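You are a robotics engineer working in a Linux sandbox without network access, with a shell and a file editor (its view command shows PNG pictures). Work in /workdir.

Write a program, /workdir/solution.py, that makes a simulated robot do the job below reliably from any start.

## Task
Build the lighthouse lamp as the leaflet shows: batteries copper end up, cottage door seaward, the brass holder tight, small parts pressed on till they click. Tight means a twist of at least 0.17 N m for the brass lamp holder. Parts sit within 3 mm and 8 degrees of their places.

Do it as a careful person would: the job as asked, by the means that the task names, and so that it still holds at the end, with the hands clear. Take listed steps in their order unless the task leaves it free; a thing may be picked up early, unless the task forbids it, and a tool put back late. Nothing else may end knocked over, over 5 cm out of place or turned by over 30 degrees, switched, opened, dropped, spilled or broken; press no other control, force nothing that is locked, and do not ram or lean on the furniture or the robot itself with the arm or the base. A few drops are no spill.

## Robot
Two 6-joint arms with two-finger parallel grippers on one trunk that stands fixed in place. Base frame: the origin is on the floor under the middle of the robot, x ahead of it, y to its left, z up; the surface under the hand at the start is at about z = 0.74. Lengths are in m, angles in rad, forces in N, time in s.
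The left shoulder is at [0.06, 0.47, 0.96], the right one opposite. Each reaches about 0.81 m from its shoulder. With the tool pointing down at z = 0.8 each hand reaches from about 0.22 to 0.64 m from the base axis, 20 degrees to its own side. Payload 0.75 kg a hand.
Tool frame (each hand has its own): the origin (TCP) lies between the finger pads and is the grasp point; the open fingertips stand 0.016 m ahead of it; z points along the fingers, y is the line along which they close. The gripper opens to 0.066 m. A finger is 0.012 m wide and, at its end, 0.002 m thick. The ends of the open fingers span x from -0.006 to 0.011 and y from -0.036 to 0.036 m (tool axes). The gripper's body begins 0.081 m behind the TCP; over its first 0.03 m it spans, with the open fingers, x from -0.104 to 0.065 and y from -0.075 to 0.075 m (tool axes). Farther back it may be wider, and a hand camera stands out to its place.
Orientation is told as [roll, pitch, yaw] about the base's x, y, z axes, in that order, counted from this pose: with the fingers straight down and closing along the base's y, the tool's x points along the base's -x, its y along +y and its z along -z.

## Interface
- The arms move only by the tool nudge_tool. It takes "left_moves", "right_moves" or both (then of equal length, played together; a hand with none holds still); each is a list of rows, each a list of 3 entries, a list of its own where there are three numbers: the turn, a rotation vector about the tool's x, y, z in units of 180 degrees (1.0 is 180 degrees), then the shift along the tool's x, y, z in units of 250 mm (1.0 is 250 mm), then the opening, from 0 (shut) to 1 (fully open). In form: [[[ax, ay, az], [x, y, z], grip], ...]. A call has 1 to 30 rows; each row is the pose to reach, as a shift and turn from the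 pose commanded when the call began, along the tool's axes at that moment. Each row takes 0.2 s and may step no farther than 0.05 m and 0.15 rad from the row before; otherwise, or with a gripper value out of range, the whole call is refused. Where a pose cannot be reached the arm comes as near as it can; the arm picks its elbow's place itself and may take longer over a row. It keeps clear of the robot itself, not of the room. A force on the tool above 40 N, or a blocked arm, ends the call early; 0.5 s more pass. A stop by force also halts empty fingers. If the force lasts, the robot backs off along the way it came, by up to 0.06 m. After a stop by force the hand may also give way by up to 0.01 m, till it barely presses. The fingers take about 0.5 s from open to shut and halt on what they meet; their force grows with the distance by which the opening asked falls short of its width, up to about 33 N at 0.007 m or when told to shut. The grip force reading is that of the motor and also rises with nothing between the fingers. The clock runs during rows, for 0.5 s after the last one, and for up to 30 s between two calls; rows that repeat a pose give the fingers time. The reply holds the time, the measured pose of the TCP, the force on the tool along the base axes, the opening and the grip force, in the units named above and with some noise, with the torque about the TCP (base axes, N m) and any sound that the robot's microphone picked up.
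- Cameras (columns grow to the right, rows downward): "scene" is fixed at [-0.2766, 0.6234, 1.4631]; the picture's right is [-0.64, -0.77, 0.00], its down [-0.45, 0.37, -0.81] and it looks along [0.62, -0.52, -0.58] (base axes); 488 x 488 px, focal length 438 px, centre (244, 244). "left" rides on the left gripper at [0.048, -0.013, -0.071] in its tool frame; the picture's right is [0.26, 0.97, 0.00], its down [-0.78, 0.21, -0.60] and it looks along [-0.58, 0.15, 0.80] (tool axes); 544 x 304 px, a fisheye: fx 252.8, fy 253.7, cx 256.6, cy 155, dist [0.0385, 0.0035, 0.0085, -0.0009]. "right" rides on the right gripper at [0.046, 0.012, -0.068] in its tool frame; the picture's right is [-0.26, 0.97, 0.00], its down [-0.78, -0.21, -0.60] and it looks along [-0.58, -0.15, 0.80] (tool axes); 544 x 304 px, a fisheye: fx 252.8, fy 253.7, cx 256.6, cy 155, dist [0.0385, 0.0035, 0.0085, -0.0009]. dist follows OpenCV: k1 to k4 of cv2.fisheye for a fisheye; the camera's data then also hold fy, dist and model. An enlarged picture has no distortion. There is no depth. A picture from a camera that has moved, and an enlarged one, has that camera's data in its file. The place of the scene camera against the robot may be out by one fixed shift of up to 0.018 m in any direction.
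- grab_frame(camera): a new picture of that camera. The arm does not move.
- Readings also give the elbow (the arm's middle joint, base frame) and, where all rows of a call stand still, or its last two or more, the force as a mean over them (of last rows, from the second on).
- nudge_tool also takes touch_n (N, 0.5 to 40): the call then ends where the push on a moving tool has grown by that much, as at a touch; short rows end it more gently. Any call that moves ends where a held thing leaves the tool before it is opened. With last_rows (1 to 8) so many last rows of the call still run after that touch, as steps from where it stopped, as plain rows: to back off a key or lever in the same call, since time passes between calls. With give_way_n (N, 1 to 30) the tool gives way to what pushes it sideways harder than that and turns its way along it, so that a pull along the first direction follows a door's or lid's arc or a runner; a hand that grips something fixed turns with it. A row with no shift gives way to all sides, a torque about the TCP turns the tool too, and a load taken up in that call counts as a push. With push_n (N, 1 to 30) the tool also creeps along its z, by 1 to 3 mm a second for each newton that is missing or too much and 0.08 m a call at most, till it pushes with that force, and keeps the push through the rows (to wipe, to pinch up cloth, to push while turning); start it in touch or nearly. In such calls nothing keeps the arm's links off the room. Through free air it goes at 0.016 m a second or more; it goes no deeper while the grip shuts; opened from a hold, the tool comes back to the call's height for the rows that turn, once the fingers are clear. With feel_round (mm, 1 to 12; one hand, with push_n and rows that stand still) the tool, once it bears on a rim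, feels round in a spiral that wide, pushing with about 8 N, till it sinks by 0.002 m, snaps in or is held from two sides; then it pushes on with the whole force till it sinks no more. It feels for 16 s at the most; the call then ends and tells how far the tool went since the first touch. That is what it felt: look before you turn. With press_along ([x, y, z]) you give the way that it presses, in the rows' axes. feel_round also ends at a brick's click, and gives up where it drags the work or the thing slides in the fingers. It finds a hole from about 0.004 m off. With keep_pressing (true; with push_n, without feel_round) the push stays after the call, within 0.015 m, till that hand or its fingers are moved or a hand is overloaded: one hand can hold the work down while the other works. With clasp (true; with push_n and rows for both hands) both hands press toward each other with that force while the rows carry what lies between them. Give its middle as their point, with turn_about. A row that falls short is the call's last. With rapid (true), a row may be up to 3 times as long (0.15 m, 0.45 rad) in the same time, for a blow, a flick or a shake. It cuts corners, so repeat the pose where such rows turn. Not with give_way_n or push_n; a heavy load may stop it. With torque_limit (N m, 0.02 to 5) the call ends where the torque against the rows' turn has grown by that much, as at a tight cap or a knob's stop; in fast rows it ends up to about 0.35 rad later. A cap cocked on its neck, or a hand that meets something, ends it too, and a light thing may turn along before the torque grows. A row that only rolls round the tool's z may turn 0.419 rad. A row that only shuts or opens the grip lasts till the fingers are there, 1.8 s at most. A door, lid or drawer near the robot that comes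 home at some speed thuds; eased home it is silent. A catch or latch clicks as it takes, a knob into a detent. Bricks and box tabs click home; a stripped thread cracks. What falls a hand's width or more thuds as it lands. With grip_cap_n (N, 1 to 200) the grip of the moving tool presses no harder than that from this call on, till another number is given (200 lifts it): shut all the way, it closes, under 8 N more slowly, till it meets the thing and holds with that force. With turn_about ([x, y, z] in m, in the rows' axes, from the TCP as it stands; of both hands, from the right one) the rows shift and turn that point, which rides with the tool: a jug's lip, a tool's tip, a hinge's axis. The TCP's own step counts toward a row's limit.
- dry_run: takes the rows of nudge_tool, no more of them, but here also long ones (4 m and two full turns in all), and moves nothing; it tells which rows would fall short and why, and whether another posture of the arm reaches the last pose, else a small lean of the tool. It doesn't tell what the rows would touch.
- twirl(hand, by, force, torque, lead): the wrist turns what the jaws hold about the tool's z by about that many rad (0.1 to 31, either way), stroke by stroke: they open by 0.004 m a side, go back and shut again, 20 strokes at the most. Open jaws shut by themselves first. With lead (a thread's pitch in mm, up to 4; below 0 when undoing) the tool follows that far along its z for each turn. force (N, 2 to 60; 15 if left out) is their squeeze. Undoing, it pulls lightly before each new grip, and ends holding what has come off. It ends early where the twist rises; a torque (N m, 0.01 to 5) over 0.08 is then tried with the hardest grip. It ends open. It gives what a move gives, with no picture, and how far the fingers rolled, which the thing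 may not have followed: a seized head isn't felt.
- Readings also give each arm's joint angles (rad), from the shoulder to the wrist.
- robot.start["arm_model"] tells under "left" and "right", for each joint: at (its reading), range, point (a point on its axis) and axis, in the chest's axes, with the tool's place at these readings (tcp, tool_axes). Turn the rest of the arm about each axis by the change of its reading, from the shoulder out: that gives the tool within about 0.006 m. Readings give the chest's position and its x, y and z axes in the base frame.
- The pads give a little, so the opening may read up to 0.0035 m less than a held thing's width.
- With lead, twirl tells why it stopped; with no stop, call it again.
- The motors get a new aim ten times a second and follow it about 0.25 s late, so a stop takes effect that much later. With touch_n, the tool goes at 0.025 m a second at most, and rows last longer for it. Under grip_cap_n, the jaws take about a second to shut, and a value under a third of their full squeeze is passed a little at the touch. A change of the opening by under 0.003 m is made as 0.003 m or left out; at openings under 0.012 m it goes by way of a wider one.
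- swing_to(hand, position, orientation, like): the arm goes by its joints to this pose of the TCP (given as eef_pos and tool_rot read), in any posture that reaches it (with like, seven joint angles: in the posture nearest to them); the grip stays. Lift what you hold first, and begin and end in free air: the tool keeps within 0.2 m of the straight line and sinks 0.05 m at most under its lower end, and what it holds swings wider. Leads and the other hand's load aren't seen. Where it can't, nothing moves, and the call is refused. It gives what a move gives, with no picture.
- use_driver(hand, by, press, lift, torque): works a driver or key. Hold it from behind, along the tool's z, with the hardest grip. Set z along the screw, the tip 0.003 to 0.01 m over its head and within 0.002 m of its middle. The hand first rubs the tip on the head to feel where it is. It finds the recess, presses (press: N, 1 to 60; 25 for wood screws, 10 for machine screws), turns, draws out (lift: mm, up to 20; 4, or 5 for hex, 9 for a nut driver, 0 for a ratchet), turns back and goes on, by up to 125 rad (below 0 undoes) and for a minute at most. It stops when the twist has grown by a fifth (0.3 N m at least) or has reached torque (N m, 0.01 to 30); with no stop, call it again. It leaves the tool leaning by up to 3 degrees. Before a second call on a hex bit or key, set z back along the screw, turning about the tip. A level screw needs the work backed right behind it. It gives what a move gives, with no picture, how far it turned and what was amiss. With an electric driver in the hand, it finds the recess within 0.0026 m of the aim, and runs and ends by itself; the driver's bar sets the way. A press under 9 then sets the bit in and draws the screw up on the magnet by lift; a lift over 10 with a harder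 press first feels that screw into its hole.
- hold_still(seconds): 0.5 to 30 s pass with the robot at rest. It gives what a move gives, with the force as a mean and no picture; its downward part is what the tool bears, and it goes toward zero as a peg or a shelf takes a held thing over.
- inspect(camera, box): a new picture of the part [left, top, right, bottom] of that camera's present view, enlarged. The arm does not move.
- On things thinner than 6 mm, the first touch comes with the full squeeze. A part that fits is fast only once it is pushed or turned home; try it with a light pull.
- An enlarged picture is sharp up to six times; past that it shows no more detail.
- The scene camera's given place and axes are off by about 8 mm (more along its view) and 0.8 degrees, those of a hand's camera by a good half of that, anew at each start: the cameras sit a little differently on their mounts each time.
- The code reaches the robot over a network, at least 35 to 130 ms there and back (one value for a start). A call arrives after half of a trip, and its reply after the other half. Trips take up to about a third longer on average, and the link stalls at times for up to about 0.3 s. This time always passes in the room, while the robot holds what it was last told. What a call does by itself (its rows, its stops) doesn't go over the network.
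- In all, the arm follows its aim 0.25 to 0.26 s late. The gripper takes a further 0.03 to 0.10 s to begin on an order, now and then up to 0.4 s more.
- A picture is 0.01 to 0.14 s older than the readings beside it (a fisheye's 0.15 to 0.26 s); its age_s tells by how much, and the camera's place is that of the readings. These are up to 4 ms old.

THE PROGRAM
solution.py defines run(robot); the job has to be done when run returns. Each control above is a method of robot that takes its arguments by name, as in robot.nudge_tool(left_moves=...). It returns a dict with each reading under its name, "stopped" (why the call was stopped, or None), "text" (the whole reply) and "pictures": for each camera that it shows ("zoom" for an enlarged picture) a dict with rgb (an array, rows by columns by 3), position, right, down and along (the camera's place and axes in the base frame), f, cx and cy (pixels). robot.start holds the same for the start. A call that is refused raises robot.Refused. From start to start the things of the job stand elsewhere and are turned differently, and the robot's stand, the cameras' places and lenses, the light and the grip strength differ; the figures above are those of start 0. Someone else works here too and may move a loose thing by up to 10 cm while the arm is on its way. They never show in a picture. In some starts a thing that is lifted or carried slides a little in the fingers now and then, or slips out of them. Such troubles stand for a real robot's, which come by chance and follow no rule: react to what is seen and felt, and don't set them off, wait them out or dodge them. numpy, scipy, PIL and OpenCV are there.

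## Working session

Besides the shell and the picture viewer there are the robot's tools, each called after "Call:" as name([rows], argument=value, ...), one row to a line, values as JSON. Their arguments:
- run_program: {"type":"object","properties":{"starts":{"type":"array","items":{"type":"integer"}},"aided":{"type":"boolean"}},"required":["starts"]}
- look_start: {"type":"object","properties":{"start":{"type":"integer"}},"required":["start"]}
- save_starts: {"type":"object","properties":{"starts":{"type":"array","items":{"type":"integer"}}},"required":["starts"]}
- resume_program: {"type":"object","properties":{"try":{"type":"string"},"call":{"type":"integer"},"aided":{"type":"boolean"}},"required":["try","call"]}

Start 0 reads:
time: 0.0
left_eef_pos: [0.427, 0.2792, 1.0304]
left_tool_rot: [0.007, 0.016, -0.003]
left_force: [-0.4, -0.8, 0.6]
left_wrist_torque: [0.01, -0.02, -0.03]
left_gripper_width: 0.0659
left_finger_force: 0.1
left_joint angles: [0.478, 0.197, 0.0, 1.415, 0.002, 1.548, 0.475]
left_elbow: [0.1642, 0.4162, 1.2431]
right_eef_pos: [0.2855, -0.0399, 1.0376]
right_tool_rot: [-0.015, 0.007, 0.002]
right_force: [0.6, 0.4, 0.7]
right_wrist_torque: [0.0, -0.01, -0.02]
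right_gripper_width: 0.0659
right_finger_force: 0.0
right_joint angles: [1.087, 0.482, 0.0, 0.958, 0.0, 1.719, 1.086]
right_elbow: [0.1491, -0.3002, 1.1979]
chest position: [0.0, -0.0001, 0.96]
chest axes: [[1.0, -0.0004, 0.0], [0.0004, 1.0, 0.0], [0.0, 0.0, 1.0]]
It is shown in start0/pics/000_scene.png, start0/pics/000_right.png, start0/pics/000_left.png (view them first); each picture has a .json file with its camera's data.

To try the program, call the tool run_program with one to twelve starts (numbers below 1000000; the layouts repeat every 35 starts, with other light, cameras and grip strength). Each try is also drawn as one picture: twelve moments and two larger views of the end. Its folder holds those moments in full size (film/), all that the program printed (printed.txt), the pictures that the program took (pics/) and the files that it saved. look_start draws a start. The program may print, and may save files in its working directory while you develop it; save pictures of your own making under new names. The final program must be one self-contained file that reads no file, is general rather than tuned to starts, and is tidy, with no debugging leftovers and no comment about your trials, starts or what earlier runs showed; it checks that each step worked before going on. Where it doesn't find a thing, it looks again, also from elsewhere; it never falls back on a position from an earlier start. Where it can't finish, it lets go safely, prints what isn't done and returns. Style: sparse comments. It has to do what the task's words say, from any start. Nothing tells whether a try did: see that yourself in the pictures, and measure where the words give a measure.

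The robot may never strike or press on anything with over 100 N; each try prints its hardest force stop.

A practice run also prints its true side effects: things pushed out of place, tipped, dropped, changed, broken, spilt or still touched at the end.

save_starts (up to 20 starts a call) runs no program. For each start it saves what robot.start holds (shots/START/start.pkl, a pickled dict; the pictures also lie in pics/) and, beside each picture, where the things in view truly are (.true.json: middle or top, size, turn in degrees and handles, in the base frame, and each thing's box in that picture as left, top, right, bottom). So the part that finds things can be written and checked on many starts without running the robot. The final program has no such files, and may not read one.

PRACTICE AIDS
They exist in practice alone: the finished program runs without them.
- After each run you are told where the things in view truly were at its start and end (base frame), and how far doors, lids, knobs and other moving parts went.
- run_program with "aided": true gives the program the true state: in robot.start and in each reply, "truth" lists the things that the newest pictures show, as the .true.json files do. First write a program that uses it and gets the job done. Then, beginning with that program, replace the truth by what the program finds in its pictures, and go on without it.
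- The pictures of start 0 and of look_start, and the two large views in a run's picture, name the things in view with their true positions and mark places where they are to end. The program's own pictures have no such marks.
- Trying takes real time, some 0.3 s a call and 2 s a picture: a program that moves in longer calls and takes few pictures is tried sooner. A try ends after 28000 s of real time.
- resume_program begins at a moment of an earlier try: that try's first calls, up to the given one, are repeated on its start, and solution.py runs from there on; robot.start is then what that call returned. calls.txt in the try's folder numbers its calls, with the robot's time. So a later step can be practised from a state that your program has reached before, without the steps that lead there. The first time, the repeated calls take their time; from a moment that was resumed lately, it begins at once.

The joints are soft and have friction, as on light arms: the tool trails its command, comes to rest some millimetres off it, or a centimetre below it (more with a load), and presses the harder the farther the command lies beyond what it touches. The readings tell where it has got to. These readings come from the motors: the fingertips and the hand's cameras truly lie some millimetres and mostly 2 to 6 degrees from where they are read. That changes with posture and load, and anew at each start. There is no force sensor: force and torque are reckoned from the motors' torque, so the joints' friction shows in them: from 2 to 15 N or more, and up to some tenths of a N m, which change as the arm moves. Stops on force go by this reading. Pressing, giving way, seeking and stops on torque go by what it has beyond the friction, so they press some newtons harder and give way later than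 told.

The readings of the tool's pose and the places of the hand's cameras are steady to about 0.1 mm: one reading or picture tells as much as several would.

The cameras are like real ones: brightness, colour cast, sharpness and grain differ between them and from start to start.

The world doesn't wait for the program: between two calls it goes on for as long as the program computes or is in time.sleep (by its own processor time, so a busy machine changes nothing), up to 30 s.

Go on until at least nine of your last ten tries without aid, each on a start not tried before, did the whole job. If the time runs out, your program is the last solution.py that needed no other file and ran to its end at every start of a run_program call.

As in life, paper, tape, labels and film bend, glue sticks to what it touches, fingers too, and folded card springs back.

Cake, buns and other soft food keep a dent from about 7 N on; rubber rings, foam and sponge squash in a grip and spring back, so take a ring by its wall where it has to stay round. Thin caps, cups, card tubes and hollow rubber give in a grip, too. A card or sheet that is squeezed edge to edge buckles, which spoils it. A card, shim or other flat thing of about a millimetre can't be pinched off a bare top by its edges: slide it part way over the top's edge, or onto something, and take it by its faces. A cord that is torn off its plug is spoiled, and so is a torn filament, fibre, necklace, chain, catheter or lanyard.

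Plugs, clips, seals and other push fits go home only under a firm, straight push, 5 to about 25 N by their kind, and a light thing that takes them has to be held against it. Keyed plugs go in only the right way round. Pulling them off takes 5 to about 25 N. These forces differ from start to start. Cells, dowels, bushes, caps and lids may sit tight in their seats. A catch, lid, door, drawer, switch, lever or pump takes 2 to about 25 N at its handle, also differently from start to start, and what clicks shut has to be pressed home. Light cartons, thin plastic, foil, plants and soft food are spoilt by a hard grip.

```bash
cd /workdir; ls -laR . | head -50; cat start0/pics/*.json
```

```text
.:
total 16
drwxr-xr-x  4 agent agent 4096 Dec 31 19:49 .
drwxr-xr-x 22 root  root  4096 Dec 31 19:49 ..
drwxr-xr-x  2 agent agent 4096 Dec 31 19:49 pics
drwxr-xr-x  3 agent agent 4096 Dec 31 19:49 start0

./pics:
total 8
drwxr-xr-x 2 agent agent 4096 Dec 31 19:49 .
drwxr-xr-x 4 agent agent 4096 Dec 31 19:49 ..

./start0:
total 12
drwxr-xr-x 3 agent agent 4096 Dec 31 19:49 .
drwxr-xr-x 4 agent agent 4096 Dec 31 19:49 ..
drwxr-xr-x 2 agent agent 4096 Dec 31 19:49 pics

./start0/pics:
total 936
drwxr-xr-x 2 agent agent   4096 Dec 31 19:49 .
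drwxr-xr-x 3 agent agent   4096 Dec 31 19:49 ..
-rw-r--r-- 1 agent agent    273 Jan  1  1970 000_left.json
-rw-r--r-- 1 agent agent 278707 Jan  1  1970 000_left.png
-rw-r--r-- 1 agent agent    277 Jan  1  1970 000_right.json
-rw-r--r-- 1 agent agent 255670 Jan  1  1970 000_right.png
-rw-r--r-- 1 agent agent    199 Jan  1  1970 000_scene.json
-rw-r--r-- 1 agent agent 396224 Jan  1  1970 000_scene.png
{"position": [0.3812, 0.2667, 1.1014], "right": [-0.2532, 0.9674, 0.0099], "down": [0.7858, 0.1997, 0.5855], "along": [0.5643, 0.156, -0.8107], "f": 252.8, "cx": 256.6, "cy": 155.0, "fy": 253.7, "dist": [0.0385, 0.0035, 0.0085, -0.0009], "model": "fisheye", "age_s": 0.184}{"position": [0.2404, -0.0272, 1.1058], "right": [0.2534, 0.9672, -0.0181], "down": [0.7812, -0.1935, 0.5937], "along": [0.5706, -0.1646, -0.8046], "f": 252.8, "cx": 256.6, "cy": 155.0, "fy": 253.7, "dist": [0.0385, 0.0035, 0.0085, -0.0009], "model": "fisheye", "age_s": 0.205}{"position": [-0.2766, 0.6234, 1.4631], "right": [-0.642, -0.7667, 0.0], "down": [-0.4476, 0.3748, -0.8119], "along": [0.6225, -0.5212, -0.5838], "f": 437.8, "cx": 244.0, "cy": 244.0, "age_s": 0.033}
```

View /workdir/start0/pics/000_scene.png

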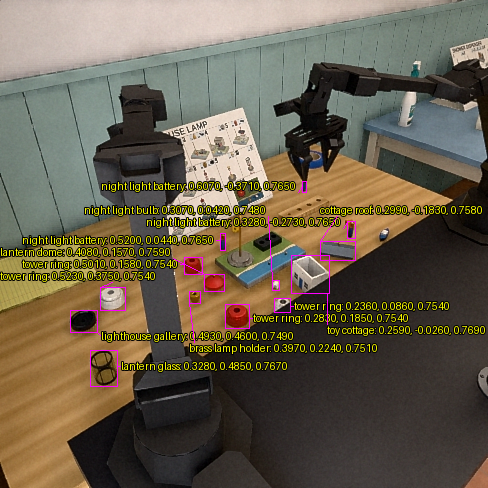

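View /workdir/start0/pics/000_right.png

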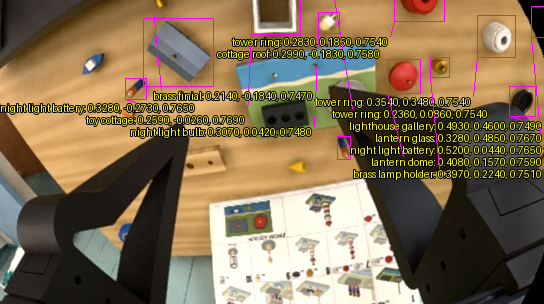

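View /workdir/start0/pics/000_left.png

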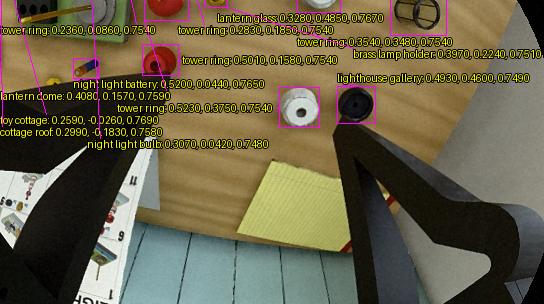

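Call:
save_starts(starts=[0,1,2,3,4,5,6,7,8,9,10,11,12,13,14,15,16,17,18,19])

```text
shots/0: start.pkl, pics/000_scene.true.json, pics/000_right.true.json, pics/000_left.true.json
shots/1: start.pkl, pics/000_scene.true.json, pics/000_right.true.json, pics/000_left.true.json
shots/2: start.pkl, pics/000_scene.true.json, pics/000_right.true.json, pics/000_left.true.json
shots/3: start.pkl, pics/000_scene.true.json, pics/000_right.true.json, pics/000_left.true.json
shots/4: start.pkl, pics/000_scene.true.json, pics/000_right.true.json, pics/000_left.true.json
shots/5: start.pkl, pics/000_scene.true.json, pics/000_right.true.json, pics/000_left.true.json
shots/6: start.pkl, pics/000_scene.true.json, pics/000_right.true.json, pics/000_left.true.json
shots/7: start.pkl, pics/000_scene.true.json, pics/000_right.true.json, pics/000_left.true.json
shots/8: start.pkl, pics/000_scene.true.json, pics/000_right.true.json, pics/000_left.true.json
shots/9: start.pkl, pics/000_scene.true.json, pics/000_right.true.json, pics/000_left.true.json
shots/10: start.pkl, pics/000_scene.true.json, pics/000_right.true.json, pics/000_left.true.json
shots/11: start.pkl, pics/000_scene.true.json, pics/000_right.true.json, pics/000_left.true.json
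shots/12: start.pkl, pics/000_scene.true.json, pics/000_right.true.json, pics/000_left.true.json
shots/13: start.pkl, pics/000_scene.true.json, pics/000_right.true.json, pics/000_left.true.json
shots/14: start.pkl, pics/000_scene.true.json, pics/000_right.true.json, pics/000_left.true.json
shots/15: start.pkl, pics/000_scene.true.json, pics/000_right.true.json, pics/000_left.true.json
shots/16: start.pkl, pics/000_scene.true.json, pics/000_right.true.json, pics/000_left.true.json
shots/17: start.pkl, pics/000_scene.true.json, pics/000_right.true.json, pics/000_left.true.json
shots/18: start.pkl, pics/000_scene.true.json, pics/000_right.true.json, pics/000_left.true.json
shots/19: start.pkl, pics/000_scene.true.json, pics/000_right.true.json, pics/000_left.true.json
```

```bash
cd /workdir; nproc; free -g; python3 -c "
import sys, numpy, scipy, cv2, PIL; print(sys.version, numpy.__version__, scipy.__version__, cv2.__version__, PIL.__version__)"; pip list 2>/dev/null; which gcc g++ cc
```

```text
2
               total        used        free      shared  buff/cache   available
Mem:               3           0           3           0           0           3
Swap:              0           0           0
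3.13.15 (main, Aug  5 2026, 12:25:43) [GCC 15.3.0] 2.3.5 1.16.1 4.12.0 12.3.0which: no gcc in (/usr/local/sbin:/usr/local/bin:/usr/sbin:/usr/bin:/sbin:/bin)
which: no g++ in (/usr/local/sbin:/usr/local/bin:/usr/sbin:/usr/bin:/sbin:/bin)
which: no cc in (/usr/local/sbin:/usr/local/bin:/usr/sbin:/usr/bin:/sbin:/bin)
```

Call:
save_starts(starts=[20,21,22,23,24,25,26,27,28,29,30,31,32,33,34])

```text
shots/20: start.pkl, pics/000_scene.true.json, pics/000_right.true.json, pics/000_left.true.json
shots/21: start.pkl, pics/000_scene.true.json, pics/000_right.true.json, pics/000_left.true.json
shots/22: start.pkl, pics/000_scene.true.json, pics/000_right.true.json, pics/000_left.true.json
shots/23: start.pkl, pics/000_scene.true.json, pics/000_right.true.json, pics/000_left.true.json
shots/24: start.pkl, pics/000_scene.true.json, pics/000_right.true.json, pics/000_left.true.json
shots/25: start.pkl, pics/000_scene.true.json, pics/000_right.true.json, pics/000_left.true.json
shots/26: start.pkl, pics/000_scene.true.json, pics/000_right.true.json, pics/000_left.true.json
shots/27: start.pkl, pics/000_scene.true.json, pics/000_right.true.json, pics/000_left.true.json
shots/28: start.pkl, pics/000_scene.true.json, pics/000_right.true.json, pics/000_left.true.json
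shots/29: start.pkl, pics/000_scene.true.json, pics/000_right.true.json, pics/000_left.true.json
shots/30: start.pkl, pics/000_scene.true.json, pics/000_right.true.json, pics/000_left.true.json
shots/31: start.pkl, pics/000_scene.true.json, pics/000_right.true.json, pics/000_left.true.json
shots/32: start.pkl, pics/000_scene.true.json, pics/000_right.true.json, pics/000_left.true.json
shots/33: start.pkl, pics/000_scene.true.json, pics/000_right.true.json, pics/000_left.true.json
shots/34: start.pkl, pics/000_scene.true.json, pics/000_right.true.json, pics/000_left.true.json
```

```bash
cd /workdir; ls -R shots/0; cat shots/0/pics/000_scene.true.json; echo; python3 -c "
import pickle
d=pickle.load(open('shots/0/start.pkl','rb'))
for k,v in d.items():
    if k!='pictures': print(k, repr(v))
for k,v in d['pictures'].items():
    print(k,{a:(b if a!='rgb' else b.shape) for a,b in v.items()})
"
```

```text
shots/0:
pics
start.pkl

shots/0/pics:
000_left.json
000_left.png
000_left.true.json
000_right.json
000_right.png
000_right.true.json
000_scene.json
000_scene.png
000_scene.true.json
{"time_s": 0.0, "things": [{"name": "tower ring", "centre": [0.523, 0.375, 0.754], "size": [0.059, 0.059, 0.028], "yaw": -83.0, "tilt": 0, "foot_top_z": [0.74, 0.768], "box": [100, 287, 125, 310]}, {"name": "tower ring", "centre": [0.283, 0.185, 0.754], "size": [0.055, 0.055, 0.028], "yaw": 31.0, "tilt": 0, "foot_top_z": [0.74, 0.768], "box": [225, 304, 249, 328]}, {"name": "tower ring", "centre": [0.354, 0.348, 0.754], "size": [0.051, 0.051, 0.028], "yaw": 92.0, "tilt": 0, "foot_top_z": [0.74, 0.768]}, {"name": "tower ring", "centre": [0.501, 0.158, 0.754], "size": [0.047, 0.047, 0.028], "yaw": -146.0, "tilt": 0, "foot_top_z": [0.74, 0.768], "box": [184, 257, 202, 274]}, {"name": "tower ring",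 "centre": [0.236, 0.086, 0.754], "size": [0.043, 0.043, 0.028], "yaw": -160.0, "tilt": 0, "foot_top_z": [0.74, 0.768], "box": [274, 298, 290, 312]}, {"name": "night light battery", "centre": [0.607, -0.371, 0.765], "size": [0.014, 0.014, 0.05], "yaw": 108.0, "tilt": 0, "foot_top_z": [0.74, 0.79], "box": [302, 181, 306, 192]}, {"name": "night light battery", "centre": [0.328, -0.273, 0.765], "size": [0.014, 0.014, 0.05], "yaw": -161.0, "tilt": 0, "foot_top_z": [0.74, 0.79], "box": [347, 221, 355, 238]}, {"name": "night light battery", "centre": [0.52, 0.044, 0.765], "size": [0.014, 0.014, 0.05], "yaw": -2.0, "tilt": 0, "foot_top_z": [0.74, 0.79], "box": [220, 233, 225, 250]}, {"name": "lighthouse gallery", "centre": [0.493, 0.46, 0.749], "size": [0.056, 0.056, 0.019], "yaw": 179.0, "tilt": 0, "foot_top_z": [0.74, 0.759], "box": [70, 310, 97, 332]}, {"name": "lantern glass", "centre": [0.328, 0.485, 0.767], "size": [0.042, 0.042, 0.054], "yaw": 140.0, "tilt": 0, "foot_top_z": [0.74, 0.794], "box": [90, 350, 117, 386]}, {"name": "lantern dome", "centre": [0.408, 0.157, 0.759], "size": [0.05, 0.05, 0.038], "yaw": -170.0, "tilt": 0, "foot_top_z": [0.74, 0.778], "box": [204, 274, 224, 291]}, {"name": "toy cottage", "centre": [0.259, -0.026, 0.769], "size": [0.078, 0.05, 0.059], "yaw": 169.0, "tilt": 0, "foot_top_z": [0.74, 0.799], "box": [291, 255, 329, 293]}, {"name": "cottage roof", "centre": [0.299, -0.183, 0.758], "size": [0.086, 0.056, 0.037], "yaw": -147.0, "tilt": 0, "foot_top_z": [0.74, 0.777], "box": [320, 241, 355, 260]}, {"name": "brass lamp holder", "centre": [0.397, 0.224, 0.751], "size": [0.024, 0.023, 0.022], "yaw": 55.0, "tilt": 0, "foot_top_z": [0.74, 0.762], "box": [189, 291, 200, 303]}, {"name": "night light bulb", "centre": [0.307, 0.042, 0.748], "size": [0.016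, 0.016, 0.03], "yaw": -53.0, "tilt": 90, "foot_top_z": [0.74, 0.756], "box": [272, 280, 279, 290]}, {"name": "brass finial", "centre": [0.214, -0.184, 0.747], "size": [0.014, 0.014, 0.02], "yaw": -176.0, "tilt": 90, "foot_top_z": [0.74, 0.754]}]}
stopped None
text 'time: 0.0\nleft_eef_pos: [0.427, 0.2792, 1.0304]\nleft_tool_rot: [0.007, 0.016, -0.003]\nleft_force: [-0.4, -0.8, 0.6]\nleft_wrist_torque: [0.01, -0.02, -0.03]\nleft_gripper_width: 0.0659\nleft_finger_force: 0.1\nleft_joint angles: [0.478, 0.197, 0.0, 1.415, 0.002, 1.548, 0.475]\nleft_elbow: [0.1642, 0.4162, 1.2431]\nright_eef_pos: [0.2855, -0.0399, 1.0376]\nright_tool_rot: [-0.015, 0.007, 0.002]\nright_force: [0.6, 0.4, 0.7]\nright_wrist_torque: [0.0, -0.01, -0.02]\nright_gripper_width: 0.0659\nright_finger_force: 0.0\nright_joint angles: [1.087, 0.482, 0.0, 0.958, 0.0, 1.719, 1.086]\nright_elbow: [0.1491, -0.3002, 1.1979]\nchest position: [0.0, -0.0001, 0.96]\nchest axes: [[1.0, -0.0004, 0.0], [0.0004, 1.0, 0.0], [0.0, 0.0, 1.0]]'
time 0.0
left_eef_pos [0.427, 0.2792, 1.0304]
left_tool_rot [0.007, 0.016, -0.003]
left_force [-0.4, -0.8, 0.6]
left_wrist_torque [0.01, -0.02, -0.03]
left_gripper_width 0.0659
left_finger_force 0.1
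left_joint angles [0.478, 0.197, 0.0, 1.415, 0.002, 1.548, 0.475]
left_elbow [0.1642, 0.4162, 1.2431]
right_eef_pos [0.2855, -0.0399, 1.0376]
right_tool_rot [-0.015, 0.007, 0.002]
right_force [0.6, 0.4, 0.7]
right_wrist_torque [0.0, -0.01, -0.02]
right_gripper_width 0.0659
right_finger_force 0.0
right_joint angles [1.087, 0.482, 0.0, 0.958, 0.0, 1.719, 1.086]
right_elbow [0.1491, -0.3002, 1.1979]
chest position [0.0, -0.0001, 0.96]
chest axes [[1.0, -0.0004, 0.0], [0.0004, 1.0, 0.0], [0.0, 0.0, 1.0]]
arm_model {'left': {'at': [0.47839, 0.19722, 0.0, 1.41494, 0.00105, 1.54741, 0.47456], 'range': [[-3.05433, 3.05433], [-1.81514, 1.22173], [0.0, 0.0], [0.03491, 3.10669], [-3.05433, 3.05433], [-1.8326, 2.19911], [-3.05433, 3.05433]], 'point': [[0.06, 0.47, -0.048], [0.06, 0.47, 0.0], [0.06, 0.47, 0.0], [0.164, 0.4161, 0.2825], [0.3414, 0.3241, 0.2743], [0.4301, 0.2781, 0.2701], [0.4284, 0.2789, 0.1654]], 'axis': [[0.0, 0.0, -1.0], [0.4603, 0.8878, 0.0], [0.0, 0.0, 0.0], [0.4603, 0.8878, 0.0], [-0.887, 0.4599, 0.0413], [0.4603, 0.8878, -0.001], [0.0163, -0.0074, 0.9998]], 'slides': [False, False, False, False, False, False, False], 'tcp': [0.4269, 0.2796, 0.0704], 'tool_axes': [[-0.9999, 0.0029, 0.0156], [0.003, 1.0, 0.0073], [-0.0155, 0.0074, -0.9999]]}, 'right': {'at': [1.08786, 0.48241, 0.0, 0.95836, 0.00035, 1.71863, 1.08525], 'range': [[-3.05433, 3.05433], [-1.81514, 1.22173], [0.0, 0.0], [0.03491, 3.10669], [-3.05433, 3.05433], [-1.8326, 2.19911], [-3.05433, 3.05433]], 'point': [[0.06, -0.47, -0.0481], [0.06, -0.47, 0.0], [0.06, -0.47, 0.0], [0.1491, -0.3, 0.2381], [0.2412, -0.1244, 0.2641], [0.2872, -0.0366, 0.2771], [0.2863, -0.0382, 0.1723]], 'axis': [[0.0, 0.0, 1.0], [-0.8857, 0.4643, 0.0], [0.0, 0.0, 0.0], [-0.8857, 0.4643, 0.0], [0.4604, 0.8782, 0.1298], [-0.8857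, 0.4643, 0.0004], [-0.0085, -0.0154, -0.9998]], 'slides': [False, False, False, False, False, False, False], 'tcp': [0.2856, -0.0397, 0.0774], 'tool_axes': [[-1.0, -0.0019, 0.0078], [-0.0021, 0.9999, -0.0154], [-0.0077, -0.0154, -0.9999]]}}
scene {'position': array([-0.2766,  0.6234,  1.4631]), 'right': array([-0.642 , -0.7667,  0.    ]), 'down': array([-0.4476,  0.3748, -0.8119]), 'along': array([ 0.6225, -0.5212, -0.5838]), 'f': 437.8, 'cx': 244.0, 'cy': 244.0, 'age_s': 0.033, 'rgb': (488, 488, 3)}
right {'position': array([ 0.2404, -0.0272,  1.1058]), 'right': array([ 0.2534,  0.9672, -0.0181]), 'down': array([ 0.7812, -0.1935,  0.5937]), 'along': array([ 0.5706, -0.1646, -0.8046]), 'f': 252.8, 'cx': 256.6, 'cy': 155.0, 'fy': 253.7, 'dist': array([ 0.0385,  0.0035,  0.0085, -0.0009]), 'model': 'fisheye', 'age_s': 0.205, 'rgb': (304, 544, 3)}
left {'position': array([0.3812, 0.2667, 1.1014]), 'right': array([-0.2532,  0.9674,  0.0099]), 'down': array([0.7858, 0.1997, 0.5855]), 'along': array([ 0.5643,  0.156 , -0.8107]), 'f': 252.8, 'cx': 256.6, 'cy': 155.0, 'fy': 253.7, 'dist': array([ 0.0385,  0.0035,  0.0085, -0.0009]), 'model': 'fisheye', 'age_s': 0.184, 'rgb': (304, 544, 3)}
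```

```bash
cd /workdir; mkdir -p v tools; cat > tools/mont.py <<'E'
import sys, cv2, numpy as np
def mont(files, out, cols=3, scale=1.0):
    ims=[cv2.imread(f) if isinstance(f,str) else f for f in files]
    ims=[cv2.resize(i,None,fx=scale,fy=scale,interpolation=cv2.INTER_CUBIC if scale>1 else cv2.INTER_AREA) for i in ims]
    h=max(i.shape[0] for i in ims); w=max(i.shape[1] for i in ims)
    rows=(len(ims)+cols-1)//cols
    M=np.zeros((rows*h,cols*w,3),np.uint8)
    for k,i in enumerate(ims):
        r,c=divmod(k,cols); M[r*h:r*h+i.shape[0],c*w:c*w+i.shape[1]]=i
    cv2.imwrite(out,M)
if __name__=='__main__':
    mont(sys.argv[4:],sys.argv[1],int(sys.argv[2]),float(sys.argv[3]))
E
python3 tools/mont.py v/a.png 3 1 shots/{0,1,2,3,4,5,6,7,8}/pics/000_scene.png
python3 - <<'E'
import json
for s in range(35):
    T={}
    for c in ['scene','left','right']:
        for t in json.load(open(f'/workdir/shots/{s}/pics/000_{c}.true.json'))['things']:
            T[(t['name'],tuple(t['centre']))]=t
    print(s,len(T),' | '.join(f"{t['name'].split()[-1][:4]}{int(t['size'][0]*1000)} {t['centre'][0]:.2f},{t['centre'][1]:.2f}"+(f" t{t['tilt']}" if t['tilt'] else '') for t in T.values()))
E
```

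```text
0 16 ring59 0.52,0.38 | ring55 0.28,0.18 | ring51 0.35,0.35 | ring47 0.50,0.16 | ring43 0.24,0.09 | batt14 0.61,-0.37 | batt14 0.33,-0.27 | batt14 0.52,0.04 | gall56 0.49,0.46 | glas42 0.33,0.48 | dome50 0.41,0.16 | cott78 0.26,-0.03 | roof86 0.30,-0.18 | hold24 0.40,0.22 | bulb16 0.31,0.04 t90 | fini14 0.21,-0.18 t90
1 16 ring59 0.58,0.26 | ring55 0.24,0.20 | ring51 0.50,0.58 | ring47 0.33,0.31 | ring43 0.40,0.54 | batt14 0.23,-0.03 | batt14 0.48,-0.01 | batt14 0.32,-0.02 | gall56 0.31,0.52 | glas42 0.55,0.44 | dome50 0.35,0.40 | cott78 0.31,-0.10 | roof86 0.41,-0.21 | hold24 0.52,0.24 | bulb16 0.54,-0.00 t90 | fini14 0.51,0.10 t90
2 16 ring59 0.40,0.14 | ring55 0.29,0.12 | ring51 0.56,0.23 | ring47 0.38,0.27 | ring43 0.31,0.38 | batt14 0.44,-0.52 | batt14 0.56,-0.10 | batt14 0.56,-0.06 | gall56 0.56,0.41 | glas42 0.47,0.23 | dome50 0.27,0.24 | cott78 0.44,-0.26 | roof86 0.43,-0.37 | hold24 0.56,0.04 | bulb16 0.62,-0.28 t90 | fini14 0.63,0.03 t90
3 16 ring59 0.58,0.47 | ring55 0.34,0.08 | ring51 0.62,0.22 | ring47 0.67,0.42 | ring43 0.33,0.30 | batt14 0.75,-0.24 | batt14 0.64,-0.06 | batt14 0.76,-0.34 | gall56 0.42,0.39 | glas42 0.54,0.25 | dome50 0.41,0.20 | cott78 0.34,-0.31 | roof86 0.50,-0.40 | hold24 0.57,0.38 | bulb16 0.60,-0.01 t90 | fini14 0.35,-0.01 t90
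4 16 ring59 0.44,0.45 | ring55 0.25,0.42 | ring51 0.25,0.58 | ring47 0.35,0.45 | ring43 0.53,0.29 | batt14 0.24,-0.02 | batt14 0.50,-0.03 | batt14 0.38,-0.07 | gall56 0.44,0.28 | glas42 0.68,0.39 | dome50 0.23,0.21 | cott78 0.58,0.02 | roof86 0.38,-0.27 | hold24 0.31,0.32 | bulb16 0.60,-0.20 t90 | fini14 0.55,0.20 t90
5 16 ring59 0.58,0.22 | ring55 0.38,0.16 | ring51 0.58,0.45 | ring47 0.59,0.07 | ring43 0.41,0.39 | batt14 0.61,-0.18 | batt14 0.62,-0.04 | batt14 0.49,-0.14 | gall56 0.42,0.28 | glas42 0.58,0.36 | dome50 0.28,0.26 | cott78 0.31,-0.14 | roof86 0.53,-0.44 | hold24 0.36,-0.05 | bulb16 0.58,-0.06 t90 | fini14 0.25,0.05 t90
6 16 ring59 0.39,0.42 | ring55 0.29,0.41 | ring51 0.53,0.43 | ring47 0.54,0.27 | ring43 0.46,0.61 | batt14 0.58,-0.21 | batt14 0.56,0.05 | batt14 0.31,-0.09 | gall56 0.25,0.31 | glas42 0.26,0.51 | dome50 0.41,0.52 | cott78 0.25,0.11 | roof86 0.46,-0.36 | hold24 0.56,0.16 | bulb16 0.33,-0.15 t90 | fini14 0.38,0.28 t90
7 16 ring59 0.40,0.56 | ring55 0.32,0.05 | ring51 0.46,0.45 | ring47 0.28,0.40 | ring43 0.31,0.24 | batt14 0.64,-0.05 | batt14 0.34,-0.21 | batt14 0.27,-0.17 | gall56 0.59,0.40 | glas42 0.49,0.32 | dome50 0.41,0.27 | cott78 0.45,-0.12 | roof86 0.46,-0.29 | hold24 0.59,0.14 | bulb16 0.54,-0.04 t90 | fini14 0.61,0.27 t90
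8 16 ring59 0.52,0.34 | ring55 0.42,0.34 | ring51 0.32,0.48 | ring47 0.34,0.32 | ring43 0.34,0.17 | batt14 0.64,-0.30 | batt14 0.32,-0.31 | batt14 0.62,-0.33 | gall56 0.52,0.15 | glas42 0.59,0.18 | dome50 0.52,0.41 | cott78 0.26,-0.32 | roof86 0.44,-0.45 | hold24 0.42,0.16 | bulb16 0.37,-0.36 t90 | fini14 0.63,-0.10 t90
9 16 ring59 0.35,0.39 | ring55 0.28,0.12 | ring51 0.43,0.61 | ring47 0.52,0.46 | ring43 0.50,0.29 | batt14 0.62,0.09 | batt14 0.30,-0.24 | batt14 0.28,0.06 | gall56 0.30,0.59 | glas42 0.57,0.57 | dome50 0.33,0.29 | cott78 0.70,-0.17 | roof86 0.48,-0.36 | hold24 0.62,0.34 | bulb16 0.44,-0.15 t90 | fini14 0.37,0.52 t90
10 16 ring59 0.32,0.13 | ring55 0.34,0.39 | ring51 0.60,0.22 | ring47 0.36,0.22 | ring43 0.26,0.22 | batt14 0.42,-0.22 | batt14 0.40,-0.35 | batt14 0.57,-0.40 | gall56 0.54,-0.05 | glas42 0.31,0.32 | dome50 0.41,0.32 | cott78 0.29,-0.25 | roof86 0.25,-0.40 | hold24 0.23,-0.04 | bulb16 0.48,-0.47 t90 | fini14 0.44,0.23 t90
11 16 ring59 0.54,0.11 | ring55 0.26,0.31 | ring51 0.46,0.47 | ring47 0.32,0.15 | ring43 0.30,0.44 | batt14 0.34,-0.31 | batt14 0.60,-0.15 | batt14 0.25,-0.19 | gall56 0.24,0.01 | glas42 0.51,0.23 | dome50 0.24,0.12 | cott78 0.40,-0.19 | roof86 0.62,-0.39 | hold24 0.36,0.49 | bulb16 0.52,-0.07 t90 | fini14 0.34,0.26 t90
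12 16 ring59 0.49,0.33 | ring55 0.26,0.19 | ring51 0.58,0.51 | ring47 0.49,0.41 | ring43 0.39,0.38 | batt14 0.42,-0.18 | batt14 0.69,-0.21 | batt14 0.45,-0.03 | gall56 0.41,0.46 | glas42 0.27,0.34 | dome50 0.33,0.65 | cott78 0.26,0.05 | roof86 0.31,-0.15 | hold24 0.32,0.49 | bulb16 0.60,-0.21 t90 | fini14 0.50,0.01 t90
13 16 ring59 0.41,0.26 | ring55 0.34,0.06 | ring51 0.24,0.19 | ring47 0.32,0.20 | ring43 0.23,0.07 | batt14 0.37,-0.40 | batt14 0.44,-0.49 | batt14 0.55,-0.20 | gall56 0.54,0.12 | glas42 0.43,0.13 | dome50 0.27,0.39 | cott78 0.40,-0.31 | roof86 0.24,-0.28 | hold24 0.23,0.26 | bulb16 0.27,-0.16 t90 | fini14 0.30,-0.03 t90
14 16 ring59 0.37,0.17 | ring55 0.25,-0.11 | ring51 0.21,0.14 | ring47 0.54,0.04 | ring43 0.52,0.29 | batt14 0.39,-0.37 | batt14 0.27,-0.29 | batt14 0.61,-0.20 | gall56 0.55,0.38 | glas42 0.25,0.30 | dome50 0.34,0.34 | cott78 0.38,-0.18 | roof86 0.70,-0.32 | bulb16 0.48,-0.39 t90 | fini14 0.55,0.14 t90 | buoy20 0.28,0.22 t110
15 16 ring59 0.44,0.36 | ring55 0.24,0.07 | ring51 0.30,0.29 | ring47 0.22,0.31 | ring43 0.49,0.16 | batt14 0.27,-0.18 | batt14 0.38,-0.24 | batt14 0.49,0.09 | gall56 0.33,0.49 | glas42 0.45,0.52 | dome50 0.22,0.16 | cott78 0.62,-0.22 | roof86 0.29,-0.42 | hold24 0.43,0.28 | bulb16 0.49,-0.33 t90 | fini14 0.26,-0.02 t90
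16 16 ring59 0.29,0.14 | ring55 0.26,0.33 | ring51 0.71,0.32 | ring47 0.37,0.29 | ring43 0.53,0.49 | batt14 0.50,-0.30 | batt14 0.44,-0.09 | batt14 0.63,-0.12 | gall56 0.62,0.26 | glas42 0.45,0.33 | dome50 0.34,0.44 | cott78 0.36,-0.35 | roof86 0.43,-0.20 | hold24 0.52,-0.09 | bulb16 0.57,-0.11 t90 | fini14 0.33,0.05 t90
17 16 ring59 0.52,0.13 | ring55 0.38,0.13 | ring51 0.40,0.39 | ring47 0.55,0.01 | ring43 0.24,0.25 | batt14 0.45,-0.30 | batt14 0.36,-0.36 | batt14 0.21,-0.43 | gall56 0.50,0.43 | glas42 0.40,0.28 | dome50 0.24,0.14 | cott78 0.35,-0.28 | roof86 0.35,-0.49 | hold24 0.49,-0.19 | bulb16 0.57,-0.14 t90 | fini14 0.27,-0.34 t90
18 16 ring59 0.54,0.21 | ring55 0.35,0.21 | ring51 0.52,0.46 | ring47 0.64,0.04 | ring43 0.33,0.42 | batt14 0.63,-0.15 | batt14 0.35,-0.18 | batt14 0.42,-0.40 | gall56 0.46,0.29 | glas42 0.28,0.33 | dome50 0.26,0.15 | cott78 0.46,-0.24 | roof86 0.35,-0.35 | hold24 0.34,0.10 | bulb16 0.56,-0.38 t90 | fini14 0.57,0.12 t90
19 16 ring59 0.44,0.46 | ring55 0.25,0.24 | ring51 0.34,0.34 | ring47 0.67,0.34 | ring43 0.49,0.23 | batt14 0.36,-0.15 | batt14 0.44,-0.12 | batt14 0.23,-0.14 | gall56 0.41,0.24 | glas42 0.51,0.30 | dome50 0.28,0.43 | cott78 0.57,0.01 | roof86 0.38,-0.23 | hold24 0.59,0.13 | bulb16 0.29,0.05 t90 | fini14 0.34,0.25 t90
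20 16 ring59 0.61,0.29 | ring55 0.31,0.18 | ring51 0.60,0.40 | ring47 0.60,0.49 | ring43 0.31,0.10 | batt14 0.55,-0.13 | batt14 0.58,-0.09 | batt14 0.34,-0.09 | gall56 0.40,0.17 | glas42 0.47,0.45 | dome50 0.47,0.35 | cott78 0.56,0.19 | roof86 0.46,-0.29 | hold24 0.41,0.35 | bulb16 0.61,-0.16 t90 | fini14 0.47,0.22 t90
21 16 ring59 0.63,0.39 | ring55 0.48,0.30 | ring51 0.49,0.56 | ring47 0.29,0.23 | ring43 0.41,0.34 | batt14 0.48,-0.13 | batt14 0.29,-0.07 | batt14 0.46,-0.21 | gall56 0.38,0.26 | glas42 0.58,0.58 | dome50 0.26,0.49 | cott78 0.37,-0.26 | roof86 0.41,-0.12 | hold24 0.27,0.43 | bulb16 0.43,-0.32 t90 | fini14 0.55,0.42 t90
22 16 ring59 0.27,0.36 | ring55 0.49,0.43 | ring51 0.50,0.31 | ring47 0.23,0.10 | ring43 0.58,0.47 | batt14 0.30,-0.03 | batt14 0.52,0.07 | batt14 0.43,-0.26 | gall56 0.28,0.21 | glas42 0.39,0.49 | dome50 0.29,0.54 | cott78 0.70,-0.16 | roof86 0.38,-0.13 | hold24 0.58,0.07 | bulb16 0.58,0.18 t90 | fini14 0.24,-0.01 t90
23 16 ring59 0.55,0.09 | ring55 0.46,0.22 | ring51 0.34,0.17 | ring47 0.57,-0.14 | ring43 0.25,-0.02 | batt14 0.54,-0.06 | batt14 0.26,-0.16 | batt14 0.29,-0.11 | gall56 0.23,0.07 | glas42 0.53,0.42 | dome50 0.46,0.12 | cott78 0.39,-0.27 | roof86 0.28,-0.42 | hold24 0.31,0.08 | bulb16 0.46,-0.26 t90 | fini14 0.20,-0.28 t90
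24 16 ring59 0.56,-0.00 | ring55 0.38,0.35 | ring51 0.37,0.19 | ring47 0.57,0.10 | ring43 0.27,0.20 | batt14 0.65,-0.28 | batt14 0.36,-0.21 | batt14 0.52,-0.13 | gall56 0.28,0.31 | glas42 0.43,0.43 | dome50 0.56,0.23 | cott78 0.27,-0.14 | roof86 0.33,-0.40 | hold24 0.24,0.14 | bulb16 0.57,-0.14 t90 | fini14 0.42,-0.28 t90
25 16 ring59 0.32,0.16 | ring55 0.47,0.29 | ring51 0.40,0.50 | ring47 0.60,0.51 | ring43 0.43,0.40 | batt14 0.58,-0.04 | batt14 0.46,-0.36 | batt14 0.49,-0.15 | gall56 0.59,0.15 | glas42 0.58,0.35 | dome50 0.28,0.36 | cott78 0.33,-0.04 | roof86 0.28,-0.15 | hold24 0.36,0.28 | bulb16 0.60,0.03 t90 | fini14 0.45,0.19 t90
26 16 ring59 0.40,0.24 | ring55 0.39,0.34 | ring51 0.53,0.44 | ring47 0.67,0.30 | ring43 0.37,0.16 | batt14 0.38,-0.03 | batt14 0.66,-0.25 | batt14 0.64,-0.02 | gall56 0.56,0.26 | glas42 0.48,0.54 | dome50 0.38,0.43 | cott78 0.49,-0.16 | roof86 0.42,-0.40 | hold24 0.32,0.15 | bulb16 0.33,-0.16 t90 | fini14 0.36,0.05 t90
27 16 ring59 0.46,0.20 | ring55 0.35,-0.36 | ring51 0.60,0.05 | ring47 0.27,-0.00 | ring43 0.32,-0.09 | batt14 0.41,-0.30 | batt14 0.60,-0.29 | batt14 0.59,-0.20 | gall56 0.55,0.36 | glas42 0.29,0.15 | dome50 0.36,0.06 | cott78 0.26,-0.40 | roof86 0.46,-0.43 | hold24 0.46,0.01 | bulb16 0.55,-0.55 t90 | fini14 0.30,-0.15 t90
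28 16 ring59 0.36,0.40 | ring55 0.45,0.32 | ring51 0.31,0.64 | ring47 0.57,0.36 | ring43 0.25,0.32 | batt14 0.50,0.24 | batt14 0.50,-0.28 | batt14 0.28,-0.06 | gall56 0.56,0.51 | glas42 0.33,0.50 | dome50 0.48,0.61 | cott78 0.35,-0.12 | roof86 0.36,-0.23 | hold24 0.22,0.14 | bulb16 0.51,0.11 t90 | fini14 0.22,0.22 t90
29 16 ring59 0.23,0.28 | ring55 0.55,0.05 | ring51 0.49,0.15 | ring47 0.56,0.47 | ring43 0.63,0.30 | batt14 0.49,-0.44 | batt14 0.44,-0.16 | batt14 0.54,-0.11 | gall56 0.49,0.24 | glas42 0.28,0.36 | dome50 0.51,0.36 | cott78 0.62,-0.33 | roof86 0.40,-0.41 | hold24 0.39,0.37 | bulb16 0.20,-0.19 t90 | fini14 0.34,-0.18 t90
30 16 ring59 0.52,0.17 | ring55 0.59,0.06 | ring51 0.41,0.39 | ring47 0.61,0.15 | ring43 0.54,0.25 | batt14 0.50,-0.51 | batt14 0.49,-0.35 | batt14 0.57,-0.12 | gall56 0.67,0.24 | glas42 0.55,0.33 | dome50 0.33,0.18 | cott78 0.72,-0.37 | roof86 0.44,-0.44 | hold24 0.39,0.25 | bulb16 0.61,-0.13 t90 | fini14 0.39,0.13 t90
31 16 ring59 0.61,0.44 | ring55 0.71,0.27 | ring51 0.53,0.22 | ring47 0.43,0.20 | ring43 0.35,0.34 | batt14 0.53,-0.28 | batt14 0.53,-0.37 | batt14 0.46,-0.40 | gall56 0.34,0.16 | glas42 0.44,0.38 | dome50 0.56,0.32 | cott78 0.64,0.09 | roof86 0.33,-0.15 | hold24 0.35,0.08 | bulb16 0.37,-0.32 t90 | fini14 0.36,0.03 t90
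32 16 ring59 0.40,0.27 | ring55 0.31,0.34 | ring51 0.31,0.07 | ring47 0.62,0.03 | ring43 0.59,0.26 | batt14 0.34,-0.15 | batt14 0.58,-0.14 | batt14 0.63,-0.37 | gall56 0.62,0.41 | glas42 0.48,0.44 | dome50 0.28,0.47 | cott78 0.30,-0.26 | roof86 0.43,-0.40 | hold24 0.58,0.48 | bulb16 0.42,-0.17 t90 | fini14 0.34,0.20 t90
33 16 ring59 0.40,0.35 | ring55 0.44,0.20 | ring51 0.52,0.40 | ring47 0.61,0.26 | ring43 0.31,-0.03 | batt14 0.53,-0.39 | batt14 0.32,-0.10 | batt14 0.46,-0.12 | gall56 0.30,0.34 | glas42 0.54,0.21 | dome50 0.44,0.50 | cott78 0.69,-0.26 | roof86 0.39,-0.39 | hold24 0.61,0.01 | bulb16 0.56,-0.04 t90 | fini14 0.46,-0.24 t90
34 16 ring59 0.39,0.24 | ring55 0.28,-0.11 | ring51 0.60,0.38 | ring47 0.58,0.14 | ring43 0.29,0.17 | batt14 0.27,-0.26 | batt14 0.35,-0.05 | batt14 0.49,-0.26 | gall56 0.59,0.52 | glas42 0.58,0.24 | dome50 0.30,0.40 | cott78 0.65,-0.11 | roof86 0.69,-0.37 | hold24 0.59,0.07 | bulb16 0.34,-0.36 t90 | fini14 0.34,-0.01 t90
```

View /workdir/v/a.png

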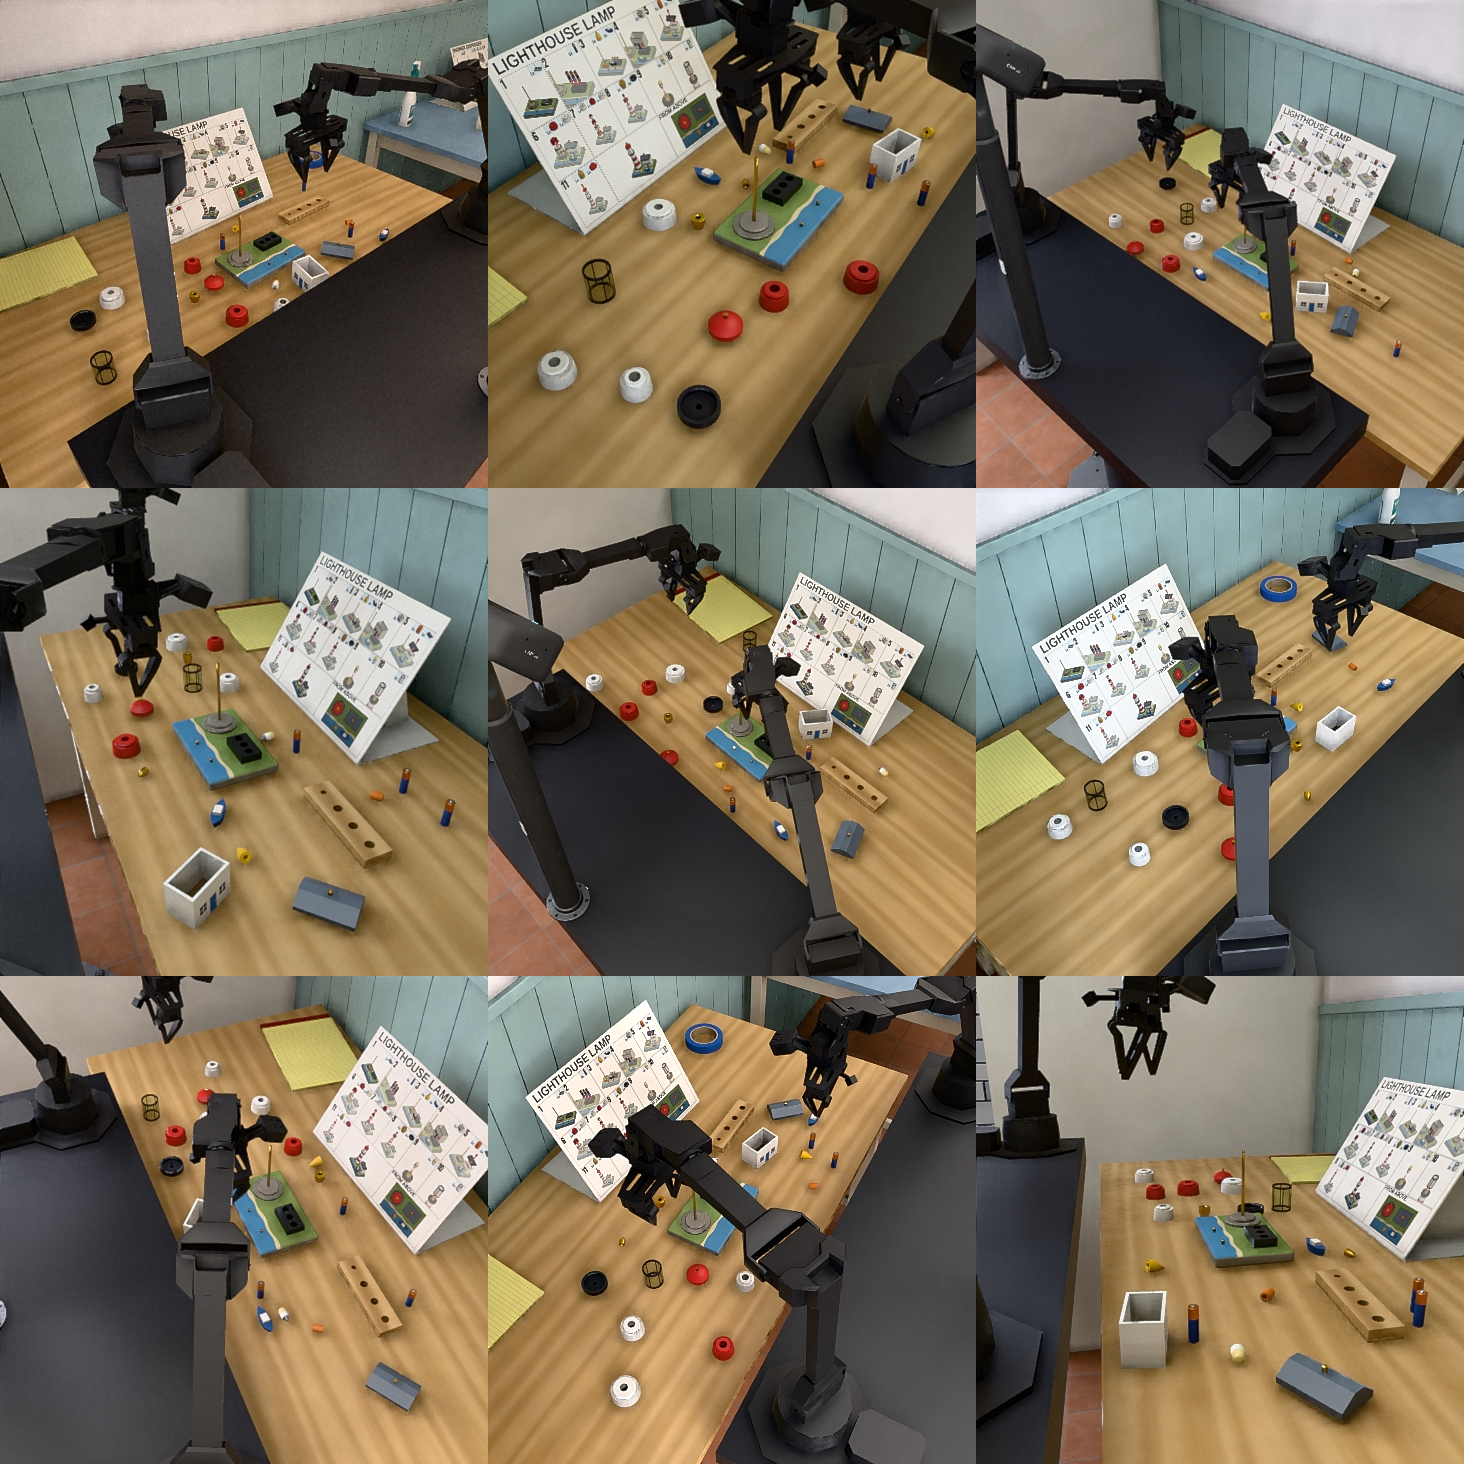

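```bash
cd /workdir; cat > solution.py <<'E'
def run(robot):
    for box in ([0,0,244,244],[0,40,120,160],[90,0,210,120],[20,120,140,240],[120,70,240,190],[210,140,370,300],[240,80,460,230],[50,180,260,440]):
        r=robot.inspect(camera='scene',box=box)
        print(r['text'])
        print({k:(v if k!='rgb' else v.shape) for k,v in r['pictures']['zoom'].items()})
    print(dir(robot))
E
```

```text
(no output)
```

Call:
run_program(starts=[1], aided=true)

```text
start 1: the program ran to its end; ended at 1 s after 8 calls; force stops 0; side effects: none; picture: runs/003_start1/film.png
truly, at the start (base frame, m): tower ring middle [0.583, 0.261, 0.754], turned -14.0 degrees; tower ring middle [0.236, 0.201, 0.754], turned -34.0 degrees; tower ring middle [0.499, 0.581, 0.754], turned -4.0 degrees; tower ring middle [0.327, 0.309, 0.754], turned 2.0 degrees; tower ring middle [0.398, 0.54, 0.754], turned 44.0 degrees; night light battery middle [0.228, -0.027, 0.765], turned -49.0 degrees; night light battery middle [0.481, -0.005, 0.765], turned -42.0 degrees; night light battery middle [0.323, -0.021, 0.765], turned -134.0 degrees; lighthouse gallery middle [0.309, 0.521, 0.749], turned 133.0 degrees; lantern glass middle [0.549, 0.442, 0.767], turned 35.0 degrees; lantern dome middle [0.355, 0.395, 0.759], turned -51.0 degrees; toy cottage middle [0.313, -0.096, 0.769], turned -102.0 degrees; cottage roof middle [0.415, -0.207, 0.758], turned 4.0 degrees; brass lamp holder middle [0.517, 0.239, 0.751], turned -80.0 degrees; night light bulb middle [0.538, -0.004, 0.748], turned 164.0 degrees; brass finial middle [0.512, 0.101, 0.747], turned -48.0 degrees
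truly, at the end (base frame, m): tower ring middle [0.583, 0.261, 0.754], turned -14.0 degrees; tower ring middle [0.236, 0.201, 0.754], turned -34.0 degrees; tower ring middle [0.499, 0.581, 0.754], turned -4.0 degrees; tower ring middle [0.327, 0.309, 0.754], turned 2.0 degrees; tower ring middle [0.398, 0.54, 0.754], turned 44.0 degrees; night light battery middle [0.228, -0.027, 0.765], turned -49.0 degrees; night light battery middle [0.481, -0.005, 0.765], turned -42.0 degrees; night light battery middle [0.323, -0.021, 0.765], turned -134.0 degrees; lighthouse gallery middle [0.309, 0.521, 0.749], turned 133.0 degrees; lantern glass middle [0.549, 0.442, 0.767], turned 35.0 degrees; lantern dome middle [0.355, 0.395, 0.759], turned -51.0 degrees; toy cottage middle [0.313, -0.096, 0.769], turned -102.0 degrees; cottage roof middle [0.415, -0.207, 0.758], turned 4.0 degrees; brass lamp holder middle [0.517, 0.239, 0.751], turned -80.0 degrees; night light bulb middle [0.538, -0.004, 0.748], turned 164.0 degrees; brass finial middle [0.512, 0.101, 0.747], turned -48.0 degrees
ay([-0.8311, -0.5561,  0.    ]), 'down': array([-0.3851,  0.5756, -0.7214]), 'along': array([ 0.4012, -0.5995, -0.6926]), 'f': 2497.0, 'cx': 992.3, 'cy': 829.6, 'age_s': 0.083, 'rgb': (488, 488, 3)}
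4.07 times; it has an f, cx and cy of its own
{'position': array([0.0404, 0.8525, 1.4503]), 'right': array([-0.8311, -0.5561,  0.    ]), 'down': array([-0.3851,  0.5756, -0.7214]), 'along': array([ 0.4012, -0.5995, -0.6926]), 'f': 2497.0, 'cx': 626.3, 'cy': 992.3, 'age_s': 0.096, 'rgb': (488, 488, 3)}
4.07 times; it has an f, cx and cy of its own
{'position': array([0.0404, 0.8525, 1.4503]), 'right': array([-0.8311, -0.5561,  0.    ]), 'down': array([-0.3851,  0.5756, -0.7214]), 'along': array([ 0.4012, -0.5995, -0.6926]), 'f': 2497.0, 'cx': 910.9, 'cy': 504.3, 'age_s': 0.099, 'rgb': (488, 488, 3)}
4.07 times; it has an f, cx and cy of its own
{'position': array([0.0404, 0.8525, 1.4503]), 'right': array([-0.8311, -0.5561,  0.    ]), 'down': array([-0.3851,  0.5756, -0.7214]), 'along': array([ 0.4012, -0.5995, -0.6926]), 'f': 2497.0, 'cx': 504.3, 'cy': 707.6, 'age_s': 0.103, 'rgb': (488, 488, 3)}
3.05 times; it has an f, cx and cy of its own
{'position': array([0.0404, 0.8525, 1.4503]), 'right': array([-0.8311, -0.5561,  0.    ]), 'down': array([-0.3851,  0.5756, -0.7214]), 'along': array([ 0.4012, -0.5995, -0.6926]), 'f': 1872.8, 'cx': 103.7, 'cy': 317.2, 'age_s': 0.049, 'rgb': (488, 488, 3)}
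2.22 times; it has an f, cx and cy of its own
{'position': array([0.0404, 0.8525, 1.4503]), 'right': array([-0.8311, -0.5561,  0.    ]), 'down': array([-0.3851,  0.5756, -0.7214]), 'along': array([ 0.4012, -0.5995, -0.6926]), 'f': 1362.0, 'cx': 8.9, 'cy': 441.4, 'age_s': 0.053, 'rgb': (488, 488, 3)}
1.88 times; it has an f, cx and cy of its own
{'position': array([0.0404, 0.8525, 1.4503]), 'right': array([-0.8311, -0.5561,  0.    ]), 'down': array([-0.3851,  0.5756, -0.7214]), 'along': array([ 0.4012, -0.5995, -0.6926]), 'f': 1152.5, 'cx': 411.0, 'cy': 120.1, 'age_s': 0.066, 'rgb': (488, 488, 3)}
['Refused', '__class__', '__copy__', '__deepcopy__', '__delattr__', '__dict__', '__dir__', '__doc__', '__eq__', '__firstlineno__', '__format__', '__ge__', '__getattr__', '__getattribute__', '__getstate__', '__gt__', '__hash__', '__init__', '__init_subclass__', '__le__', '__lt__', '__module__', '__ne__', '__new__', '__reduce__', '__reduce_ex__', '__repr__', '__setattr__', '__sizeof__', '__static_attributes__', '__str__', '__subclasshook__', '__weakref__', '_answer', '_n', 'start']
```

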